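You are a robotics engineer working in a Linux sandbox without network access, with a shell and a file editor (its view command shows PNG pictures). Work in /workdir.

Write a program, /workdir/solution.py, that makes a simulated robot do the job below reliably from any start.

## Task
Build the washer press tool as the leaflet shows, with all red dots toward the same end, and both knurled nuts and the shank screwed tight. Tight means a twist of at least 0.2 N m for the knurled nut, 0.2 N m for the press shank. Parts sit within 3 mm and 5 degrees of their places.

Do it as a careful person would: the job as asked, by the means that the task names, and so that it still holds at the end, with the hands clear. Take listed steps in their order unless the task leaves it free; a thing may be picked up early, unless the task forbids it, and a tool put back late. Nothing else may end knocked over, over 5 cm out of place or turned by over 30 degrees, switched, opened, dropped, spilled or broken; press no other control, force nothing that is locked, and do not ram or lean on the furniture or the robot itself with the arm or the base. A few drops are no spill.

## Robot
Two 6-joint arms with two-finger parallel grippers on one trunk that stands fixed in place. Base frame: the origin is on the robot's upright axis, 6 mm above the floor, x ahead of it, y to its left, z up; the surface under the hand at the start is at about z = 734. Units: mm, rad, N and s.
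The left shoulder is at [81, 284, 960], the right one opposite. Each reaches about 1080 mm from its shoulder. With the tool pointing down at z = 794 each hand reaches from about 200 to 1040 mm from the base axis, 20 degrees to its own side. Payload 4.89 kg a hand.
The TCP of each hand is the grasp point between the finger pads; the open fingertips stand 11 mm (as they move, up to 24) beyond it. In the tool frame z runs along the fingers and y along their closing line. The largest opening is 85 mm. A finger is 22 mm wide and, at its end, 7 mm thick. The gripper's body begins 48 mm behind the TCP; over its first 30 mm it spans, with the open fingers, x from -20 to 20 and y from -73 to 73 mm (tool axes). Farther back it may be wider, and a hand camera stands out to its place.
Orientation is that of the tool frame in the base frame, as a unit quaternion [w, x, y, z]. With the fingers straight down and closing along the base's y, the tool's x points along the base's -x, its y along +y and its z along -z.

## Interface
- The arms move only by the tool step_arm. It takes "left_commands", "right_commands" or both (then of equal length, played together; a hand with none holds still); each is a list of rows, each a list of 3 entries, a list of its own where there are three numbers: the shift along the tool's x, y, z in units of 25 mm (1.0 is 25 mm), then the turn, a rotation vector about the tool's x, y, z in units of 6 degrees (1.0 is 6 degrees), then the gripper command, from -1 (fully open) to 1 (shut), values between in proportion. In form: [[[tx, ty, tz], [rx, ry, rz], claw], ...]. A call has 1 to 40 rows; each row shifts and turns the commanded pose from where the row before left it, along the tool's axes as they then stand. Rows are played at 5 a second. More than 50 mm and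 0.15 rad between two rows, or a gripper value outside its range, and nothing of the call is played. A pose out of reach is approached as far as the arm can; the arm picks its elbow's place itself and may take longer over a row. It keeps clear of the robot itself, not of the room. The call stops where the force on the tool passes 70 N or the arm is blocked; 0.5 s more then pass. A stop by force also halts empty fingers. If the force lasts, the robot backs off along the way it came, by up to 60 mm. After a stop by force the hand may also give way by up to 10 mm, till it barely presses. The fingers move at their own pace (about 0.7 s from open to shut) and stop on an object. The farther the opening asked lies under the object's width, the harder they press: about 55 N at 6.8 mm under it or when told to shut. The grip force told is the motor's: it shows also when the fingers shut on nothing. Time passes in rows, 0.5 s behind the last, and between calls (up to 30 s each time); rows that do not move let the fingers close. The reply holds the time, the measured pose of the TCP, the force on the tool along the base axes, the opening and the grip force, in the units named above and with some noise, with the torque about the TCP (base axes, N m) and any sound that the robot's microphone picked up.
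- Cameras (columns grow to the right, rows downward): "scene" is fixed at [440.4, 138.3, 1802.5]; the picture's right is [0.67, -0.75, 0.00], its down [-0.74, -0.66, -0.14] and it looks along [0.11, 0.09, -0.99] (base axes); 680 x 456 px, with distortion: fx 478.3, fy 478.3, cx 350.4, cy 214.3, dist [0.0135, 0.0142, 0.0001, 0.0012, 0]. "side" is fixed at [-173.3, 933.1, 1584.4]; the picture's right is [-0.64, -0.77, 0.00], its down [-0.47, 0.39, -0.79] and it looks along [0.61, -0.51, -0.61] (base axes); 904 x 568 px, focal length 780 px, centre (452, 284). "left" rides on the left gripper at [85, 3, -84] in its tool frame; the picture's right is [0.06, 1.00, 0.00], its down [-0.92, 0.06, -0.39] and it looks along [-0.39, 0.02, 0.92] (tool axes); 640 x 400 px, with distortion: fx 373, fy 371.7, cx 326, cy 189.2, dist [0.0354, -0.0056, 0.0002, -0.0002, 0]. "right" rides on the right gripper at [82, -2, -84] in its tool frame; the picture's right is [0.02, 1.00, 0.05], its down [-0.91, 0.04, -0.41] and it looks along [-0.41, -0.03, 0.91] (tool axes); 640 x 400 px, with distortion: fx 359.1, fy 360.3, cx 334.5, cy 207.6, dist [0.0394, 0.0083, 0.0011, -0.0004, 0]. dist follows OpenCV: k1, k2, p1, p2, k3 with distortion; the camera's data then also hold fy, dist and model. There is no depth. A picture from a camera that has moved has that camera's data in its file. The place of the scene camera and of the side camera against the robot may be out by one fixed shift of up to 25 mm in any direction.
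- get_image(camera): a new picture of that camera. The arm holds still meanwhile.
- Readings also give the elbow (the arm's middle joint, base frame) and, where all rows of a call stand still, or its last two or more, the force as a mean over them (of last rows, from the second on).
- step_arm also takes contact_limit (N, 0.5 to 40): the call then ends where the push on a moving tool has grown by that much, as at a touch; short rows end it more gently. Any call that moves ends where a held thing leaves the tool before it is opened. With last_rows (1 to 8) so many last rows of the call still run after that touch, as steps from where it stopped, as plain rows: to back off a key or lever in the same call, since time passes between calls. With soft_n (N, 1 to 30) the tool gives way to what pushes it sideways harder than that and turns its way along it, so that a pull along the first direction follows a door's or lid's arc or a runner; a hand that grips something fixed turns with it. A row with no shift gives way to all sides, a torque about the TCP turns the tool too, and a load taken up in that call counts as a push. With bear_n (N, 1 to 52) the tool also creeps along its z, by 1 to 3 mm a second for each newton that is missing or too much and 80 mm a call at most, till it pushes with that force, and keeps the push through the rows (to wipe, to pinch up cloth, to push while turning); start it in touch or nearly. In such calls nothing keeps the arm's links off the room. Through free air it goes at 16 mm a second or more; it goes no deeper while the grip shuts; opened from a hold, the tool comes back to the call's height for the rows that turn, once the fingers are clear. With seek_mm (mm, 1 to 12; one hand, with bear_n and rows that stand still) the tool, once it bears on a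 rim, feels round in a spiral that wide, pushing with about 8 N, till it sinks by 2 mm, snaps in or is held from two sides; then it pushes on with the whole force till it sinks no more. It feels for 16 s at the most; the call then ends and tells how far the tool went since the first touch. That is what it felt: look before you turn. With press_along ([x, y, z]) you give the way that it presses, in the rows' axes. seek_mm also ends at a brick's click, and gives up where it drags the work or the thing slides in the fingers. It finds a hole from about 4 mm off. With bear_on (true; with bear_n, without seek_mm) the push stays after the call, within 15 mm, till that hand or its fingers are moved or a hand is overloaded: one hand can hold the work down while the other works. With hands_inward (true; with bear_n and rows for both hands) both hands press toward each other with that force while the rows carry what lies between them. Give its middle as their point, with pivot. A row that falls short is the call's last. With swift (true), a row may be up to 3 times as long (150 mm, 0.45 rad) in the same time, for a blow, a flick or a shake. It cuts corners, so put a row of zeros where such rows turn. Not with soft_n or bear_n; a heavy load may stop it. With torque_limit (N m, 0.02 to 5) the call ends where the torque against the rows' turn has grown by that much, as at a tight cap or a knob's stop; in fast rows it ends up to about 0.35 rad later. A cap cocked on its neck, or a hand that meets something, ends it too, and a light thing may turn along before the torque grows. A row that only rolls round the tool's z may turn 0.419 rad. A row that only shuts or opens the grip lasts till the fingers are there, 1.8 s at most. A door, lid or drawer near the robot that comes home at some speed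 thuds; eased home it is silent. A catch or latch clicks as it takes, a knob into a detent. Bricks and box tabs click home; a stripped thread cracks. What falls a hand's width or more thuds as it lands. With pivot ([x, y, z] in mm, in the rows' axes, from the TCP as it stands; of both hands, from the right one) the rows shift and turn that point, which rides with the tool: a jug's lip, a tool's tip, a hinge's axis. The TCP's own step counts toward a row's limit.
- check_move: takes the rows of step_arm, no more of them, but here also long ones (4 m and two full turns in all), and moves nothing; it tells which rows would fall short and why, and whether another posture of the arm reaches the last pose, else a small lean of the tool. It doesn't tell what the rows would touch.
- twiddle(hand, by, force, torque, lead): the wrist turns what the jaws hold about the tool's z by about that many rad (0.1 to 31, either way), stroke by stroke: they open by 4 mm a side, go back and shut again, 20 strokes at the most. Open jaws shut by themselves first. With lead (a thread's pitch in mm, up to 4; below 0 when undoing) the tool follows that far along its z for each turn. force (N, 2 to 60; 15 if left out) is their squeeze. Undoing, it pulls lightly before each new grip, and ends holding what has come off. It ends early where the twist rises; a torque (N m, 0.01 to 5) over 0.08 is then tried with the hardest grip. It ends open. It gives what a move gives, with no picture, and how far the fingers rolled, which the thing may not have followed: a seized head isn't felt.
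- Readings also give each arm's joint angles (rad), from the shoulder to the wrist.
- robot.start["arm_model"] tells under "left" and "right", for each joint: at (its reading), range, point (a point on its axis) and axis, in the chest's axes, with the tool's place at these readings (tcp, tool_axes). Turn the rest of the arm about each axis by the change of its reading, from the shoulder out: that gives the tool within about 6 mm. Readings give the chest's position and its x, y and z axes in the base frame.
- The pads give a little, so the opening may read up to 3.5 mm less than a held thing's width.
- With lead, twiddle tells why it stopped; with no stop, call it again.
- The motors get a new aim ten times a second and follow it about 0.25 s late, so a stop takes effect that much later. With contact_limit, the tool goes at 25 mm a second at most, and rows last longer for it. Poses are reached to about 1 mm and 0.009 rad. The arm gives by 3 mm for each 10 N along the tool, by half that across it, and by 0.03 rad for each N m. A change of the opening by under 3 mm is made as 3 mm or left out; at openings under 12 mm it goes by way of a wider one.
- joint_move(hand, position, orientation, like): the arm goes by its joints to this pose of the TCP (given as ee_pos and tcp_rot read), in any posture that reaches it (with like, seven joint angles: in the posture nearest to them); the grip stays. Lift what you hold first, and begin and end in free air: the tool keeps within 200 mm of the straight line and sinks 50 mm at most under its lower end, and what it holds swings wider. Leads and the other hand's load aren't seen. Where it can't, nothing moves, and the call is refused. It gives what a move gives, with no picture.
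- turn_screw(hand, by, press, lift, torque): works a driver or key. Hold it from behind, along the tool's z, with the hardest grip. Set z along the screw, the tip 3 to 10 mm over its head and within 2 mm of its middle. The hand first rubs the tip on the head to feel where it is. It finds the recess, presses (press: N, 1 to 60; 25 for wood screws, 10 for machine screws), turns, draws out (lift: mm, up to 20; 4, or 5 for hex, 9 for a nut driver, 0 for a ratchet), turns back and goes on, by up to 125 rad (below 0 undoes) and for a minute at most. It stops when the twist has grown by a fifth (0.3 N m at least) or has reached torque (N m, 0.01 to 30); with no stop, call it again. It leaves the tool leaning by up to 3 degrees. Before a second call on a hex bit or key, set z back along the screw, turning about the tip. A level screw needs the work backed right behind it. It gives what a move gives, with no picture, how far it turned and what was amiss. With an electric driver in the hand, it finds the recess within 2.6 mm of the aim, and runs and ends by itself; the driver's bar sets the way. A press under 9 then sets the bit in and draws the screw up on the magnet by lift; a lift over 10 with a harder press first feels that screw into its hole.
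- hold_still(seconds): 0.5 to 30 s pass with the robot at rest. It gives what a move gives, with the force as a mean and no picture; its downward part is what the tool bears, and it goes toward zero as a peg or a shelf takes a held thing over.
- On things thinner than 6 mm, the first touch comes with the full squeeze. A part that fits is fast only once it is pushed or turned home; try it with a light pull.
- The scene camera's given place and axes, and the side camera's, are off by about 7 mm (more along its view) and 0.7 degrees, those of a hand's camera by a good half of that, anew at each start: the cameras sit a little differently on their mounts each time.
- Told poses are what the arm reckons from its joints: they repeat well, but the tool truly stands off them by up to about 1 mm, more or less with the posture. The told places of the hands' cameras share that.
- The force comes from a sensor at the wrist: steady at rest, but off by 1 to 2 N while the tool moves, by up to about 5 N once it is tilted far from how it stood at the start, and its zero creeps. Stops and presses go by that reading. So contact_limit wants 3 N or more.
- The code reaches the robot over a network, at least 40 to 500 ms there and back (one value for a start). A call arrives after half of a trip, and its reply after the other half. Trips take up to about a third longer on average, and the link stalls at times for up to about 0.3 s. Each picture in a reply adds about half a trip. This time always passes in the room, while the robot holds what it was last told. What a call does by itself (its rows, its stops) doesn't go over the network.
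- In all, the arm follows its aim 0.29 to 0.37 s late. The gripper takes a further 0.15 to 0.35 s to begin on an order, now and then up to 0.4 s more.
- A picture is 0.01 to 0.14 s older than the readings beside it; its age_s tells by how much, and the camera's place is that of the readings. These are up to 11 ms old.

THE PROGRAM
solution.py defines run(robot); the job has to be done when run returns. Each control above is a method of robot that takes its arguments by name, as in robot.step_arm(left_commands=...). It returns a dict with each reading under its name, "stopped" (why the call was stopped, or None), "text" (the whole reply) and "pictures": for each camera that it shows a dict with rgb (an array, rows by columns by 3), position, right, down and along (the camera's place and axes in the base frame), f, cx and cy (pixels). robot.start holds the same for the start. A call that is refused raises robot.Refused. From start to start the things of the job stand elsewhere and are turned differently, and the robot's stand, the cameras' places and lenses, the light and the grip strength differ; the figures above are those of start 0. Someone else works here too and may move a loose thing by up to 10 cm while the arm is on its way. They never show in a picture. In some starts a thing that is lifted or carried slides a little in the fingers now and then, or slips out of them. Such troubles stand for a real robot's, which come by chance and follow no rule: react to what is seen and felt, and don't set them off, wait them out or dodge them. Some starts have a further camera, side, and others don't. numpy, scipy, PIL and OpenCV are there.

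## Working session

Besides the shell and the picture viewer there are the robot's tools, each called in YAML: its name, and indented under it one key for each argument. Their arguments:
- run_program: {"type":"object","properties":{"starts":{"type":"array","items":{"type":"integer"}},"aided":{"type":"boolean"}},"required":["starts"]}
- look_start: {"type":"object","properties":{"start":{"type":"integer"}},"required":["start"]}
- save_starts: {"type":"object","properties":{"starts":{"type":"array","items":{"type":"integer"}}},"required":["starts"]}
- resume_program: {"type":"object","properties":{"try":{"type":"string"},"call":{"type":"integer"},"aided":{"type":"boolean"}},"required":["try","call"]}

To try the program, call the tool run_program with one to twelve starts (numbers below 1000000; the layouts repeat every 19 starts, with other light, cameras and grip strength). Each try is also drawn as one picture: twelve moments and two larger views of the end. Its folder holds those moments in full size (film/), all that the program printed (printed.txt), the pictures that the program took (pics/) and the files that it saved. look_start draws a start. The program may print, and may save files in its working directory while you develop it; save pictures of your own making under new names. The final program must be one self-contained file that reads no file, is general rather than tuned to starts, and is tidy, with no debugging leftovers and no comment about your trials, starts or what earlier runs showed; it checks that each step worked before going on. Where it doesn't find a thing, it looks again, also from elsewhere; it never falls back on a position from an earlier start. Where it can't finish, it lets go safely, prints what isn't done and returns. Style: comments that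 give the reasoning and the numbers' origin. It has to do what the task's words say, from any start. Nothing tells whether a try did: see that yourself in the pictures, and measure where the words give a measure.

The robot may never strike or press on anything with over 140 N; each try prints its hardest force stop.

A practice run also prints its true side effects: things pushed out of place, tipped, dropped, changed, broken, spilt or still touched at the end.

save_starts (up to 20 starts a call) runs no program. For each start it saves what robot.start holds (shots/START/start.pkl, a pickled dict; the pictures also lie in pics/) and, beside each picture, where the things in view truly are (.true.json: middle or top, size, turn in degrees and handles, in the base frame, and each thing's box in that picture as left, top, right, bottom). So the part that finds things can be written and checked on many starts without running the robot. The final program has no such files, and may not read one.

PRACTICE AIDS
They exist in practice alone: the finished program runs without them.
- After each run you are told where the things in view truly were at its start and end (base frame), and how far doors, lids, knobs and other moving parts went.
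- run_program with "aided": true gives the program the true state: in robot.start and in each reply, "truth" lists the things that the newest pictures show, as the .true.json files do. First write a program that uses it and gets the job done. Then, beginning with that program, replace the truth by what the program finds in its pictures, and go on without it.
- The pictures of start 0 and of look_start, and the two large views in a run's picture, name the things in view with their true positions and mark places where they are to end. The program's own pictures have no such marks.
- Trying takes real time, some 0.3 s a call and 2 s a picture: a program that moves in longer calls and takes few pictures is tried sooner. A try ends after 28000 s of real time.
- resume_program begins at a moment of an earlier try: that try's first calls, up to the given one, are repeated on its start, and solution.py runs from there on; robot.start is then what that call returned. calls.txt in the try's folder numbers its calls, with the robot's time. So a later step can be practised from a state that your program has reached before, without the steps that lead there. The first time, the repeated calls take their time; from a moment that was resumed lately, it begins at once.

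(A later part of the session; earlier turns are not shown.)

```bash
cd /workdir; ls src dev runs | head -150; wc -l src/*
```

```text
dev:
__pycache__
a.jpg
a.png
b.jpg
base0.py
build.sh
collect.py
e.py
ed.py
ends.py
lib.py
mont.py
o1
o1.txt
o2
o2.txt
q.py
servo.py
side0.jpg
side1.jpg
side2.jpg
side3.jpg
side4.jpg
sum.py
t1.py
t10.py
t11.py
t12.py
t2.py
t3.py
t4.py
t5.py
t6.py
t7.py
t8.py
t9.py
util.py
wrap.py
x.py
y.py

runs:
002_start0
003_start0
004_start0
004_start1
005_start0
005_start16
005_start9
006_start1
006_start10
006_start11
006_start12
006_start2
006_start3
006_start4
006_start5
006_start6
006_start7
006_start8
006_start9
007_start13
007_start14
007_start15
007_start17
007_start18
008_start1
008_start15
008_start2
009_start2
010_start10
010_start2
011_start10
012_start8
013_start0
013_start1
013_start11
013_start12
013_start17
013_start3
013_start4
013_start5
013_start6
013_start8
014_start0
015_start21
015_start22
015_start26
015_start27
015_start28
015_start29
015_start32
015_start33
015_start34
015_start35
015_start36
015_start37
016_start36
017_start36
018_start38
018_start39
018_start42
018_start43
018_start44
018_start45
018_start46
018_start49
018_start50
018_start51
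018_start53
018_start55

src:
10_math.py
20_parts.py
30_view.py
35_bench.py
40_find.py
45_world.py
50_arm.py
60_plan.py
65_move.py
70_see.py
75_handle.py
80_job.py
   197 src/10_math.py
    49 src/20_parts.py
   252 src/30_view.py
   103 src/35_bench.py
   267 src/40_find.py
   164 src/45_world.py
   186 src/50_arm.py
   158 src/60_plan.py
    72 src/65_move.py
   119 src/70_see.py
   192 src/75_handle.py
   277 src/80_job.py
  2036 total
```

```bash
cd /workdir; cat src/80_job.py
```

```text
# ---------------------------------------------------------------------------
# The job
# ---------------------------------------------------------------------------

# The leaflet's steps 2 to 13: each part's place on the bolster, the height of its underside
# where it first meets what it goes into or over, and how far short of home the fingers must let go.
Seat = namedtuple("Seat", "kind x y z entry short")
SEATS = [*(Seat("dowel", *p, 10, 22, 0) for p in DOWELS),
         Seat("die plate", 0, 0, 22, 60, 0),
         Seat("large ring", 18, 0, 22, 36, 7.5), Seat("small ring", -18, 0, 22, 36, 7.5),
         *(Seat("strip guide", 0, y, 36, 60, 0) for y in (20, -20)),
         Seat("stripper plate", 0, 0, 44, 60, 0),
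         *(Seat("nut", *p, 54, 62, 0) for p in STUDS),
         *(Seat("pillar", *p, 4, 22, 0) for p in PILLARS),
         *(Seat("spring", *p, 22, 114, 0) for p in PILLARS),
         Seat("punch plate", 0, 0, 82, 114, 0),
         Seat("large punch", 18, 0, 45, 100, 4.5), Seat("small punch", -18, 0, 45, 100, 4.5),
         Seat("backing plate", 0, 0, 100, 124, 0),
         Seat("shank", 0, 0, 116, 124, 0)]
LEADS = {"nut": 1.25, "shank": 1.5}  # the pitches of M8 and M10
# Twists in N m: a part has come down on its seat; it is tight, with a margin over the 0.2 asked for;
# and what to aim for. From about 0.35 on, the bolster may turn on the mat instead.
SNUG, TIGHT, FIRM = 0.15, 0.23, 0.3
# Where to aim on each try, along and across the hand. The chamfers catch about a mm, and the camera
# on the hand judges less well along its own line of sight.
AIMS = [(0, 0), (0, 0), (1, 0), (-1, 0), (0, 1), (0, -1), (2, 0), (-2, 0)]


class Job(Handler):
    def __init__(self, robot):
        super().__init__(robot)
        self.faults = []  # what is amiss, to be told at the end

    def build(self):
        self.survey()
        for seat in SEATS:
            self.mount(seat)

    def mount(self, seat):
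        """Get one part into its seat, beginning anew from what is seen whenever something goes wrong."""
        world, trouble = self.world, f"the {seat.kind} could not be taken as its seat needs"
        self.tried, self.sweeps_left = [], 2
        for _ in range(12):
            try:
                self.free_hands()
                if seat not in world.built:
                    self.advance(seat)
                if seat in world.built:
                    return self.inspect(seat)
            except (Mishap, self.robot.Refused) as mishap:
                trouble = str(mishap)
                note("MISHAP", trouble)
        raise Mishap(trouble)

    def advance(self, seat):
        world = self.world
        if not world.built or seat.kind in LEADS:
            # The TCP stands up to 45 mm above the end of a thread.
            self.bring_near([world.scale * np.array([s.x, s.y, s.entry + 45]) for s in SEATS
                             if s.kind in LEADS and (s == seat or not world.built)])
        things = self.search(seat.kind)
        things = list(filter(world.on_bolster, things)) or things  # one that fell there is in the way
        plan = self.take(things, partial(self.plan_seat, seat))
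        if plan:
            self.insert(plan, seat)
        else:
            self.make_ready(min(things, key=lambda t: norm(t.centre - world.bolster.centre)))

    def plan_seat(self, seat, planner, thing):
        """A plan that ends with the red dot toward the bolster's. A pin held aslant may be let go early."""
        shape, way = thing.shape, seat.entry - seat.z
        spins = np.radians(np.arange(0, 360, 10 if shape.round else 180 if shape.dot is None else 360))
        for short in [seat.short] + [0.65 * way] * (shape.round and seat.kind not in LEADS):
            goals = [self.world.home(seat) @ pose(self.world.scale * short * Z, rot(a * Z)) for a in spins]
            plan = planner.transfer(thing, goals, self.world.scale * (way - short) + 12, square=seat.kind in LEADS)
            if plan:
                return plan
        return None

    def insert(self, plan, seat):
        """Bring the held part over its seat, measure both in one picture, lower it and let go."""
        arm, world = plan.arm, self.world
        entry = world.scale * (seat.entry - seat.z)
        short = arm.load.at(plan.goal).centre[2] - arm.load.at(world.home(seat)).centre[2]
        fitting = inv(world.home(seat)) @ shifted(plan.goal, -short * Z)

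        def above(gap):
            return shifted(world.home(seat) @ fitting, (entry + gap) * Z) @ inv(arm.load.T)

        self.travel(arm, arm.within_reach(above(20)))
        for along, across in AIMS:
            if not world.track_bolster(self.look_past_load(arm)):
                self.regain_bolster()
                self.travel(arm, arm.within_reach(above(20)))
                world.track_bolster(self.look_past_load(arm))
            if seat.kind in LEADS and (norm(arm.load.T[:2, 3]) > 1.8 or norm(arm.load.axis[:2]) > 0.04):
                raise Mishap(f"the {seat.kind} sits askew in the fingers")
            sideways = arm.T[:3, 1]
            arm.settle(shifted(above(4), along * np.cross(sideways, Z) + across * sideways))
            if self.lower(arm, seat, entry, short):
                break
            if arm.feel(above(10), 5, 15) and arm.holding:  # it is in far enough to stick
                break
        else:
            raise Mishap(f"the {seat.kind} did not go into its seat")
        stuck = self.height(arm.held, seat) > short + 2
        if seat.kind in LEADS:
            self.screw(arm, seat)
        world.built[seat] = arm.load.at(world.home(seat) @ fitting)
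        self.release(arm, world.built[seat])
        if seat.kind == "dowel" or stuck and seat.kind not in LEADS:
            self.press(seat)

    def look_past_load(self, arm):
        """Pictures of the bolster under a held part; from both sides, if less than 30 cm of its edges show."""
        views, here = [self.check_load(arm)], arm.aim
        if len(views[0].outline(self.world.bolster, self.world.things)[0]) * self.world.bolster.shape.spacing < 300:
            for side in (-50, 50):
                arm.move(arm.within_reach(shifted(here, side * self.world.bolster.T[:3, 1])))
                views.append(self.check_load(arm))
            arm.move(here)
        return views

    def height(self, thing, seat):
        return thing.centre[2] - thing.at(self.world.home(seat)).centre[2]

    def lower(self, arm, seat, entry, short):
        """Lower the held part, slowly through the entry. Returns whether it got to where it may be let go."""
        def down_to(height, step, limit):
            return arm.feel(shifted(arm.aim, (height - self.height(arm.held, seat)) * Z), step, limit)

        free = arm.force
        note("above", local(self.world.home(seat), arm.held.T[:3, 3]), "entry", entry, free)
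        if seat.kind in LEADS:
            return down_to(0, 1, 4) and self.catch_thread(arm, free)
        for height, step, limit in ((max(entry - 6, short), 1, 6), (short - 1.5, 4, 10)):
            if down_to(height, step, limit) and self.height(arm.held, seat) > short + 1.5:
                note("touch", local(self.world.home(seat), arm.held.T[:3, 3]))
                arm.push(14)  # the pads slip from about 24 N on
                note("pushed", local(self.world.home(seat), arm.held.T[:3, 3]), arm.held.axis[:2] * 57.3, arm.force - free)
                if arm.load.shape.round and entry - 4 < self.height(arm.held, seat):
                    arm.wiggle(12)
                    note("wiggled", local(self.world.home(seat), arm.held.T[:3, 3]), arm.held.axis[:2] * 57.3, arm.force - free)
                arm.relax(free)
                if self.height(arm.held, seat) > height + 1:
                    break
        if not arm.holding:
            raise Mishap(f"the {seat.kind} slipped out of the fingers")
        note("end", local(self.world.home(seat), arm.held.T[:3, 3]), arm.force - free)
        # A dowel may stick after 2 mm and then stands by itself; a loose pin would still topple there.
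        depth = 2 if seat.kind == "dowel" or arm.load.shape.squat else 5
        return self.height(arm.held, seat) < (entry - depth if arm.load.shape.round else short + 3)

    @staticmethod
    def catch_thread(arm, free):
        """Give the part a third of a turn under a light push. Returns whether it then holds against a light pull.

        A nut holds the hand back; the shank lifts the punch plate along, which weighs 7 to 11 N.
        """
        rolls = np.linspace(0, min(2.2, 2.8 - arm.wrist(arm.T)[2]), 8)
        arm.play([arm.aim @ pose(axes=rot(roll * Z)) for roll in rolls], bear_n=6)
        down = arm.aim
        caught = arm.feel(shifted(down, 8 * Z), 1, 7 + max(0, (arm.force - free)[2])) or (free - arm.force)[2] > 4
        note("caught", caught, arm.force - free)
        if caught:
            arm.play(arm.line(arm.aim, shifted(down, 1.5 * Z), 2))
        arm.relax(free)
        return caught and arm.holding

    def screw(self, arm, seat):
        """Run the part down its thread and tighten it. If the twist rises early, it sits cocked: undo it."""
        def twiddle(by, **options):
            reply = self.robot.twiddle(hand=arm.side, by=by, lead=float(np.copysign(lead, by)), **options)
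            arm.read(reply)
            arm.aim, arm.opening = arm.T, arm.width
            note("twiddled", local(self.world.home(seat), arm.held.T[:3, 3]), arm.held.axis[:2] * 57.3, arm.width, way_left)
            return reply

        lead, squeeze, way_left = LEADS[seat.kind], arm.opening, self.height(arm.held, seat)
        for _ in range(6):
            reply = twiddle(31, torque=SNUG)
            way_left -= reply.get("fingers rolled", 0) / (2 * np.pi) * lead
            # The tool follows the thread only about half of the way, and would lose the knurl.
            arm.move(shifted(arm.aim, (max(way_left, 0) - self.height(arm.held, seat)) * Z))
            if "torque asked" in (reply["stopped"] or ""):
                break
        if way_left > 3.5:
            twiddle(-31)
            arm.grip(squeeze)
            raise Mishap(f"the {seat.kind} did not run down its thread")
        if self.tighten(arm, squeeze) < TIGHT:
            self.faults.append(f"the {seat.kind} could not be screwed tight")

    @staticmethod
    def tighten(arm, squeeze):
        """Turn on by 2 degrees at a time, each of which adds about 0.1 N m. Returns the twist that was measured.

        A stop by torque_limit would turn the hand back a little, and so loosen the part again.
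        Where the twist fails to grow, the bolster slides: bearing down on it makes it hold better.
        """
        arm.move(arm.aim @ pose(axes=rot(min(0, 1.5 - arm.wrist(arm.T)[2]) * Z)))
        free, twist = arm.torque, 0
        arm.grip(squeeze)
        for step in range(24):
            arm.play([arm.aim @ pose(axes=rot(0.035 * Z))], 1, **({"bear_n": 20} if step > 12 else {}))
            twist = max(twist, (arm.torque - free)[2])
            note("tighten", (arm.torque - free)[2])
            if twist > (FIRM if step < 8 else TIGHT):
                break
        return twist

    def press(self, seat):
        """Push a part home with the fingertips, which straddle the pillar or stud that stands through it."""
        thing, entry = self.world.built[seat], self.world.scale * (seat.entry - seat.z)
        opening = {"spring": 19, "punch plate": 16, "backing plate": 16}.get(seat.kind, 0)
        top = apply(self.world.home(seat), (thing.shape.size[2] if thing.shape.round else thing.shape.boxes[0, 3]) * Z)
        arm, tool = self.planner(thing).touch(top, opening, entry + 10)
        if arm is None:
            return
        self.travel(arm, shifted(tool, (entry + 15) * Z))
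        arm.grip(opening)
        if arm.feel(shifted(tool, -4 * Z), 3, 4):
            for _ in range(7):
                note("press", (arm.T - tool)[:3, 3])
                before = arm.T[2, 3]
                arm.push(52 if thing.shape.round else 30)
                if arm.T[2, 3] < tool[2, 3] or arm.T[2, 3] > before - 0.2:
                    break
        note("pressed", (arm.T - tool)[:3, 3], arm.force)
        arm.move(arm.within_reach(shifted(arm.aim, 40 * Z)), step=10)

    def inspect(self, seat):
        """See that a part is home, and press it if it stands high. One that stays out counts as loose again."""
        world, thing = self.world, self.world.built[seat]
        for presses_left in (2, 1, 0):
            arm = min(self.arms, key=lambda a: norm(a.T[:3, 3] - thing.centre))
            views = self.two_looks(arm, thing.centre, arm.T)
            if not world.track_bolster(views):
                self.regain_bolster()
                views = self.two_looks(arm, thing.centre, arm.T)
            lifts = np.arange(0, world.scale * (seat.entry - seat.z) + 2, 3)
            # A round part's seat keeps it upright, and too little of it shows to tell a tilt.
            seen, quality = world.measure([thing.at(shifted(thing.T, lift * Z)) for lift in lifts], views,
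                                          world.besides(thing), UPRIGHT if thing.shape.round else LOOSE)
            off = seen.centre - thing.centre
            note("SEATED", seat.kind, off, np.degrees(rotvec(seen.T @ inv(thing.T))), quality)
            there, last = quality > POOR_MATCH and norm(off[:2]) < 3, seat.kind in LEADS or not presses_left
            if there and off[2] < (2.5 if last else 1.6):  # 3 mm are allowed, and the cameras err by up to 1
                return
            if last or not there:
                break
            self.press(seat)
        del world.built[seat]
        thing.T = seen.T
        world.update(thing, views)
        raise Mishap(f"the {seat.kind} is not in its seat")

    def withdraw(self):
        """Put down whatever is held and take both hands out of the way."""
        for _ in range(3):
            with suppress(Mishap, self.robot.Refused):
                self.free_hands()
                for arm in self.arms:
                    self.park(arm)
                return


def run(robot):
    job = Job(robot)
    try:
        job.build()
    except (Mishap, robot.Refused) as mishap:
        left = [seat.kind for seat in SEATS if job.world is None or seat not in job.world.built]
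        job.faults += [str(mishap), f"not in place: {', '.join(left) or 'nothing'}"]
    finally:
        job.withdraw()
    print(f"Not finished: {'; '.join(job.faults)}." if job.faults else "The washer press tool is built.")
```

```bash
cd /workdir; cat src/50_arm.py src/65_move.py src/70_see.py
```

```text
# ---------------------------------------------------------------------------
# The arms
# ---------------------------------------------------------------------------

class Mishap(Exception):
    """A step did not go as planned."""


def tip_reach(width):
    """How far the fingertips stand beyond the TCP: they swing on a 57.5 mm link, 11 mm open to 24 shut."""
    return np.sqrt(57.5 ** 2 - (width / 2 - 5.5) ** 2) - 33


@lru_cache(None)
def hand_shape(width):
    """The palm, and each finger's pad, carrier and two links at this opening, in the tool frame."""
    tip, y = tip_reach(width), width / 2
    boxes = [(0, 0, -145, -64, 75, 84)]
    for s in (-1, 1):
        boxes += [(0, s * (y + 3.8), tip - 38, tip, 22, 7.6),
                  (0, s * (y + 11), tip - 38, tip - 17, 16, 8),
                  (0, s * (y + 17), tip - 58, tip - 36, 28, 29),
                  (0, s * (y + 8), -80, tip - 39, 39, 14)]
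    return Shape(boxes)


@lru_cache(None)
def hand_points(width, opening):
    """Points all over the room that the hand and its camera take up between two openings."""
    extras = Shape([(0, 0, -100, -48, 44, 146), (0, 0, -60, tip_reach(opening) - 54, 30, 96 + 0.6 * opening),
                    (72, 0, -125, -62, 70, 56), (-55, 0, -125, -78, 44, 56)])
    points = []
    for shape in (hand_shape(width), hand_shape(opening), extras):
        for mid, half in zip(shape.mids, shape.halves):
            counts = np.ceil(2 * half / (2.5 if half[1] < 3.9 else 7)).astype(int) + 1
            grid = np.array(list(product(*(np.linspace(-1, 1, n) for n in counts))))
            points.append(mid + half * grid[np.abs(grid).max(1) == 1])
    return np.unique(np.vstack(points), axis=0)


# The underside of a wrist joint's housing, with 15 mm to spare.
WRIST = 75 * np.array([rot(a * Z) @ rot(b * Y) @ -Z for a in np.arange(0, 6.2, 0.2) for b in np.arange(0.1, 1.6, 0.2)])


def tool_axes(yaw, lean=(0, 0, 0)):
    return rot(lean) @ rot(yaw * Z) @ DOWN


class Arm:
    """One arm with its gripper and camera. T is the measured pose and aim the commanded one."""

    def __init__(self, robot, side):
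        self.robot, self.side, self.sign = robot, side, 1 if side == "left" else -1
        chest = pose(robot.start["chest position"], np.transpose(robot.start["chest axes"]))
        self.base = apply(chest, robot.start["arm_model"][side]["point"][0])
        self.camera = Camera()
        self.read(robot.start)
        self.aim, self.opening = self.T, 85
        self.load = None  # the thing in the fingers, posed in the tool frame
        self.first_hold = self.load_match = None  # its pose and its match when it was gripped

    def read(self, reply):
        w, x, y, z = reply[self.side + "_tcp_rot"]
        self.T = pose(reply[self.side + "_ee_pos"], Rotation.from_quat([x, y, z, w]).as_matrix())
        self.force, self.torque = (np.array(reply[f"{self.side}_ft_{k}"]) for k in ("force", "torque"))
        self.width = reply[self.side + "_grip_width"]

    def wrist(self, T):
        """The arm's heading, the middles of its three wrist joints and its last joint's angle at a tool pose.

        The arm model gives 242 mm from the TCP to the wrist, then offsets of 100 and 127 mm;
        the wrist works in a plane 134 mm beside the base axis.
        """
        last = T[:3, 3] - 242 * T[:3, 2]
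        out = last - self.base
        angle = heading(out) + self.sign * np.arcsin(min(1, 134.2 / norm(out[:2])))
        aside = np.array([-np.sin(angle), np.cos(angle), 0])
        ahead = unit(np.cross(T[:3, 2], aside))
        joints = np.array([last, last - 100 * ahead, last - 100 * ahead + 127 * self.sign * aside])
        return angle, joints, np.arctan2(ahead @ T[:3, 1], -ahead @ T[:3, 0])

    def body(self, T, points):
        """These points of the hand, and points on the wrist, at a tool pose."""
        return np.vstack([apply(T, points), (self.wrist(T)[1][:, None] + WRIST).reshape(-1, 3)])

    def strain(self, T):
        """Zero for an easy pose, 1 at the limits: 806 of the arm's 817 mm, 2.9 of the last joint's 3.05 rad."""
        _, joints, roll = self.wrist(T)
        stretch = norm(joints[2] - self.base)
        return max(0, (stretch - 770) / 36, (330 - stretch) / 80, (abs(roll) - 2.3) / 0.6)

    def within_reach(self, T):
        while norm(self.wrist(T)[1][2] - self.base) > 804:
            T = shifted(T, 3 * unit((self.base - T[:3, 3]) * (1, 1, 0)))
        return T

    def line(self, start, end, step=40):
        """The rows' poses on a straight way. The hand rolls the way round that its last joint allows."""
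        ends = []
        for T in (start, end):
            lean, angle = swing(-Z, T[:3, 2]), self.wrist(T)[0]
            ends.append(np.r_[T[:3, 3], lean, angle + wrap(heading(rot(-lean) @ -T[:3, 0]) - angle)])
        way = ends[1] - ends[0]
        turn = norm(way[3:6]) + abs(way[6])
        count = int(np.ceil(max(1e-6, norm(way[:3]) / step, turn / 0.14)))
        return [pose(c[:3], tool_axes(c[6], c[3:6])) for c in np.linspace(*ends, count + 1)[1:]]

    def path(self, route, step=40):
        return [T for a, b in zip(route, route[1:]) if not np.allclose(a, b) for T in self.line(a, b, step)]

    def play(self, poses, rest=2, **options):
        """Pass through the poses and rest some rows. Returns why the call stopped, if it did."""
        poses = list(poses) + [poses[-1] if poses else self.aim] * rest
        for first in range(0, len(poses), 40):
            rows = []
            for T in poses[first:first + 40]:
                step, self.aim = inv(self.aim) @ T, T
                rows.append([(step[:3, 3] / 25).tolist(), (rotvec(step) / np.radians(6)).tolist(),
                             float(1 - 2 * self.opening / 85)])
            reply = self.robot.step_arm(**{self.side + "_commands": rows}, **options)
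            self.read(reply)
            if reply["stopped"]:
                break
        if reply["stopped"] or "bear_n" in options:
            self.aim = self.T
        elif not options:
            # In free air the tool stands within about half a mm and 0.005 rad of its aim.
            turn = np.clip(rotvec(self.aim @ inv(self.T)), -0.005, 0.005)
            self.aim = pose(self.T[:3, 3] + np.clip(self.aim[:3, 3] - self.T[:3, 3], -0.6, 0.6), rot(turn) @ self.T[:3, :3])
        return reply["stopped"]

    def move(self, *goals, step=40):
        stopped = self.play(self.path((self.aim, *goals), step))
        if not stopped and norm(self.T[:3, 3] - goals[-1][:3, 3]) > 3:
            stopped = self.play(self.line(self.aim, goals[-1], step))
        if stopped or norm(self.T[:3, 3] - goals[-1][:3, 3]) > 5:
            raise Mishap(f"the {self.side} hand did not arrive: {stopped}")

    def settle(self, goal):
        """Move to a pose as exactly as the arm can."""
        for _ in range(3):
            self.move(goal, step=20)
            if norm(self.T[:2, 3] - goal[:2, 3]) < 0.5 and norm(rotvec(self.T @ inv(goal))) < 0.007:
                break

    def feel(self, goal, step, limit):
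        """Move toward a pose until the push has grown by the limit. Returns whether it did."""
        return bool(self.play(self.line(self.aim, goal, step), contact_limit=limit))

    def push(self, force):
        """Push straight down, giving way sideways: the arm bends outward under load, and a side force jams a pin."""
        self.play([], 8, bear_n=force, soft_n=1.5, press_along=(-self.T[2, :3]).tolist())

    def wiggle(self, force):
        """Push down while circling by 1.5 mm, which walks a tight pin into its hole."""
        circles = [shifted(self.aim, rot(a * Z) @ (1.5 * X)) for a in np.arange(24) * np.pi / 4]
        self.play(circles + [self.aim], bear_n=force, press_along=(-self.T[2, :3]).tolist())

    def relax(self, free):
        """Give way until the force is back at its free reading. The arm yields 0.15 to 0.3 mm for each N."""
        for _ in range(4):
            push = self.force - free
            if norm(push) < 3:
                break
            self.play([shifted(self.aim, push * (0.15, 0.15, 0.3))])

    def grip(self, opening):
        self.opening = float(np.clip(opening, 0, 85))
        self.play([], rest=4)

    @property
    def hand(self):
        return Thing("hand", hand_shape(round(self.width)), self.T)

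    @property
    def holding(self):
        return self.width > self.opening + 2.5

    @property
    def held(self):
        return self.load.at(self.T @ self.load.T)

    def look(self):
        return View(self.robot.get_image(camera=self.side)["pictures"][self.side], self.camera, [self.hand])


# ---------------------------------------------------------------------------
# Moving about
# ---------------------------------------------------------------------------

class Mover:
    """Both arms over one bench. One works while the other waits out of its way."""

    def __init__(self, robot):
        self.robot = robot
        self.arms = [Arm(robot, side) for side in ("left", "right")]
        self.world = None

    def nearest_arm(self, spot):
        """The arm to look at a spot with; a load would be in its camera's way."""
        return min(self.arms, key=lambda arm: (arm.load is not None, norm(arm.base - spot)))

    def park(self, arm):
        """Beside its shoulder and high up, a hand is clear of the other arm and of the scene camera's view."""
        parking = pose((330, 620 * arm.sign, 1050), tool_axes(0.6 * arm.sign))
        if norm((arm.T - parking)[:3, 3]) > 20:
            self.carry(arm, parking)

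    def travel(self, arm, goal):
        for other in self.arms:
            if other is not arm:
                self.park(other)
        self.carry(arm, goal)

    def carry(self, arm, goal):
        """Up, across above all that stands near the way, and down; round the leaflet if need be."""
        if self.world is None:
            return arm.move(goal)
        points = hand_points(round(arm.width), round(arm.opening))[::5]
        if arm.load:
            points = np.vstack([points, arm.load.outline])
        way = [arm.aim] + arm.line(arm.aim, goal)
        height = self.world.top_near([T[:3, 3] for T in way], 200) + 20 - min((points @ T[2, :3]).min() for T in way)
        enough = min(15, *(self.leaflet_gap(arm, T, points) - 1 for T in (arm.aim, goal)))
        for up, back in ((0, 0), (70, 0), (70, 100), (70, 200)):
            first, last = (arm.within_reach(shifted(T, max(0, height + up - T[2, 3]) * Z)) for T in (arm.aim, goal))
            route = [first, *(shifted(T, -np.clip(T[0, 3] - 450, 0, back) * X) for T in (first, last)), last]
            if all(self.leaflet_gap(arm, T, points) > enough for T in arm.path(route)):
                break
        arm.move(*route, goal)

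    def leaflet_gap(self, arm, T, points):
        return min((leaflet.distance(arm.body(T, points)).min() for leaflet in self.world.of_kind("leaflet")), default=np.inf)

    def look_at(self, arm, spot, yaw, height):
        """A picture of a spot, with the TCP this high over the bench and the tool leaning if reach demands it."""
        outward = np.cross(unit((spot - arm.base) * (1, 1, 0)), Z)
        for lean in np.arange(0, 0.9, 0.05):
            axes = tool_axes(yaw, lean * outward)
            T = pose(spot + axes[:, 2] * (self.world.level + height - spot[2]) / axes[2, 2], axes)
            if arm.strain(T) < 0.9 and self.leaflet_gap(arm, T, hand_points(85, 85)[::10]) > 15:
                break
        else:
            return self.look_at(arm, spot + 40 * unit((600, 0, spot[2]) - spot), 0.8 * yaw, height)
        if not arm.load and arm.opening < 60:
            self.carry(arm, arm.within_reach(shifted(arm.aim, max(0, T[2, 3] - arm.T[2, 3]) * Z)))
            arm.opening = 60
        self.travel(arm, T)
        return arm.look()

    def two_looks(self, arm, spot, tool):
        """Two close pictures nearly a quarter turn apart, the second with the hand turned as in this tool pose."""
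        facing = arm.wrist(pose(spot, DOWN))[0]
        roll = np.clip(wrap(heading(-tool[:3, 0]) - facing), -2.5, 2.5)
        height = max(self.world.top_near([spot], 130) - self.world.level, 45) + 45
        return [self.look_at(arm, spot, facing + r, height) for r in (roll - np.copysign(1.3, roll), roll)]


# ---------------------------------------------------------------------------
# Keeping track of where things are
# ---------------------------------------------------------------------------

ROUGH_LEVEL = 740  # the bench's stated height; only a first guess, which the cameras then correct
SURVEY_HEIGHT = 205  # from here a picture covers 30 by 50 cm, and a dowel is still 8 pixels wide


class Scout(Mover):
    sweeps_left = 0  # how often the whole bench may still be searched for the present step

    def survey(self):
        """Calibrate the cameras on the bolster, then find the bench, the leaflet and all parts."""
        for _ in range(3):
            for arm in self.arms:
                self.park(arm)
            scene = View(self.robot.get_image(camera="scene")["pictures"]["scene"], Camera())
            rough = self.spot_bolster([scene]) or self.spot_bolster(self.overview())
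            left, right = [rough and self.calibrate(arm, rough.centre) for arm in self.arms]
            if left and right and norm(left.centre - right.centre) < 6:
                break
        else:
            raise Mishap("the bolster was not found")
        # The scene camera's mount: whatever takes the bolster that it sees onto the measured one.
        seen = fit(right.at(pose(rough.T[:3, 3], right.T[:3, :3])), [scene], (), (6, 5, 4, 3, 2, 2),
                   np.array([30, 30, 30, 1e-3, 1e-3, 0.02]))
        scene.camera.mount = inv(scene.told) @ right.T @ inv(seen.T) @ scene.told
        bench = find_bench(scene, right.T[:3, 3])
        self.world = World(bench, right, find_leaflet(scene, bench, right.T[:3, 3]))
        self.sweep()

    def overview(self):
        """Pictures of the bench's middle from well above the leaflet."""
        arm, views = self.arms[0], []
        for y in (300, 50, -200):
            arm.move(pose((480, y, ROUGH_LEVEL + 380), tool_axes(0, -0.2 * Y)))
            views.append(arm.look())
        return views

    @staticmethod
    def spot_bolster(views):
        views[0].camera.learn_mat(views)
        return find_bolster(views, (250, -800), (1200, 800), ROUGH_LEVEL)

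    def calibrate(self, arm, spot):
        """The bolster as this arm's camera measures it from all sides, unless the pictures disagree."""
        views, facing = [], rot(arm.wrist(pose(spot, DOWN))[0] * Z)
        arm.camera = Camera()
        for height, yaw, *lean in ((250, 0, 0, 0), (150, 1.2, 0, 0), (140, 2.4, 0, 0), (170, 1.2, 0.4, -0.2),
                                   (170, 0, 0, -0.45), (170, -1.2, -0.4, -0.2), (140, -2.4, 0, 0), (250, -1.2, 0, 0),
                                   (130, 0, 0, 0)):
            axes = facing @ tool_axes(yaw, (*lean, 0))
            self.travel(arm, arm.within_reach(pose(spot + axes[:, 2] * height / axes[2, 2], axes)))
            views.append(arm.look())
        arm.camera.learn_mat(views)
        bolster = find_bolster(views, spot - 200, spot + 200, ROUGH_LEVEL)
        if bolster and calibrate(bolster, views, (20, 16, 12, 8, 6, 4, 3, 3, 2, 2, 1.5)) > 0.7:
            # The scene camera errs by up to 25 mm, 7 mm and 0.7 degrees; any more, and the bolster has been moved.
            return bolster if norm((bolster.centre - spot)[:2]) < 65 else None
        return None

    def sweep(self):
        """Look over all of the bench within reach, and find everything loose on it anew."""
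        world, views = self.world, []
        bench = world.bench
        front = local(bench.T, world.bolster.T[:3, 3]) * Y - bench.shape.size[0] / 2 * X
        for arm in self.arms[::-1]:
            for n, aside in enumerate((70, 210, 350, 490)):
                for depth in (40, 175, 310)[::1 - 2 * (n % 2)]:
                    spot = apply(bench.T, front + (depth, arm.sign * aside, 0))
                    views.append(self.look_at(arm, spot, heading(bench.T[:3, 0]), SURVEY_HEIGHT))
        if not world.track_bolster(best_views(views, world.bolster.centre)):
            self.regain_bolster()
        world.start_over(views)
        note("sweep: missing", world.missing(KIT))

    def look_around(self, spot):
        """Pictures that cover where a thing can be after a move of 10 cm, or after a fall."""
        arm, spot = self.nearest_arm(spot), np.r_[spot[:2], self.world.level]
        facing = arm.wrist(pose(spot, DOWN))[0]
        return [self.look_at(arm, spot + rot(facing * Z) @ (x, y, 0), facing + roll, SURVEY_HEIGHT)
                for x, y, roll in ((-80, -80, 0), (80, -80, 0), (0, -40, 1.3), (0, 40, -1.3), (80, 80, 0), (-80, 80, 0))]

    def regain_bolster(self):
        views = self.look_around(self.world.bolster.centre)
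        if not self.world.track_bolster(views, self.world.moved_bolster(views)):
            raise Mishap("the bolster is no longer in sight")

    def search_near(self, spot):
        world, views = self.world, self.look_around(spot)
        if world.bolster.distance(spot) < 150:
            world.track_bolster(views)
        for thing in world.loose():
            if norm((thing.centre - spot)[:2]) < 150:
                world.update(thing, best_views(views, thing.centre))
        world.find(PARTS, views, spot - 230, spot + 230)
        world.lost.clear()
        note("searched near", spot, "missing", world.missing(PARTS))

    def search(self, kind):
        """The loose parts of a kind. If none is known: look closely at all that is unexplained, then at the whole bench."""
        world = self.world
        if world.lost:
            self.search_near(world.lost[0])
        for again in (False, True):
            if again and self.sweeps_left and not world.loose(kind):
                self.sweeps_left -= 1
                self.sweep()
            while world.doubts and not world.loose(kind):
                spot = world.doubts.pop(0)
                arm = self.nearest_arm(spot)
                views = [view for yaw in (-2, 2) for view in self.two_looks(arm, spot, pose(axes=tool_axes(yaw)))]
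                world.find([kind], views, spot - 50, spot + 50, close=True)
                note("close look", spot, world.missing(PARTS))
        if not world.loose(kind):
            raise Mishap(f"no {kind} is in sight")
        return world.loose(kind)
```

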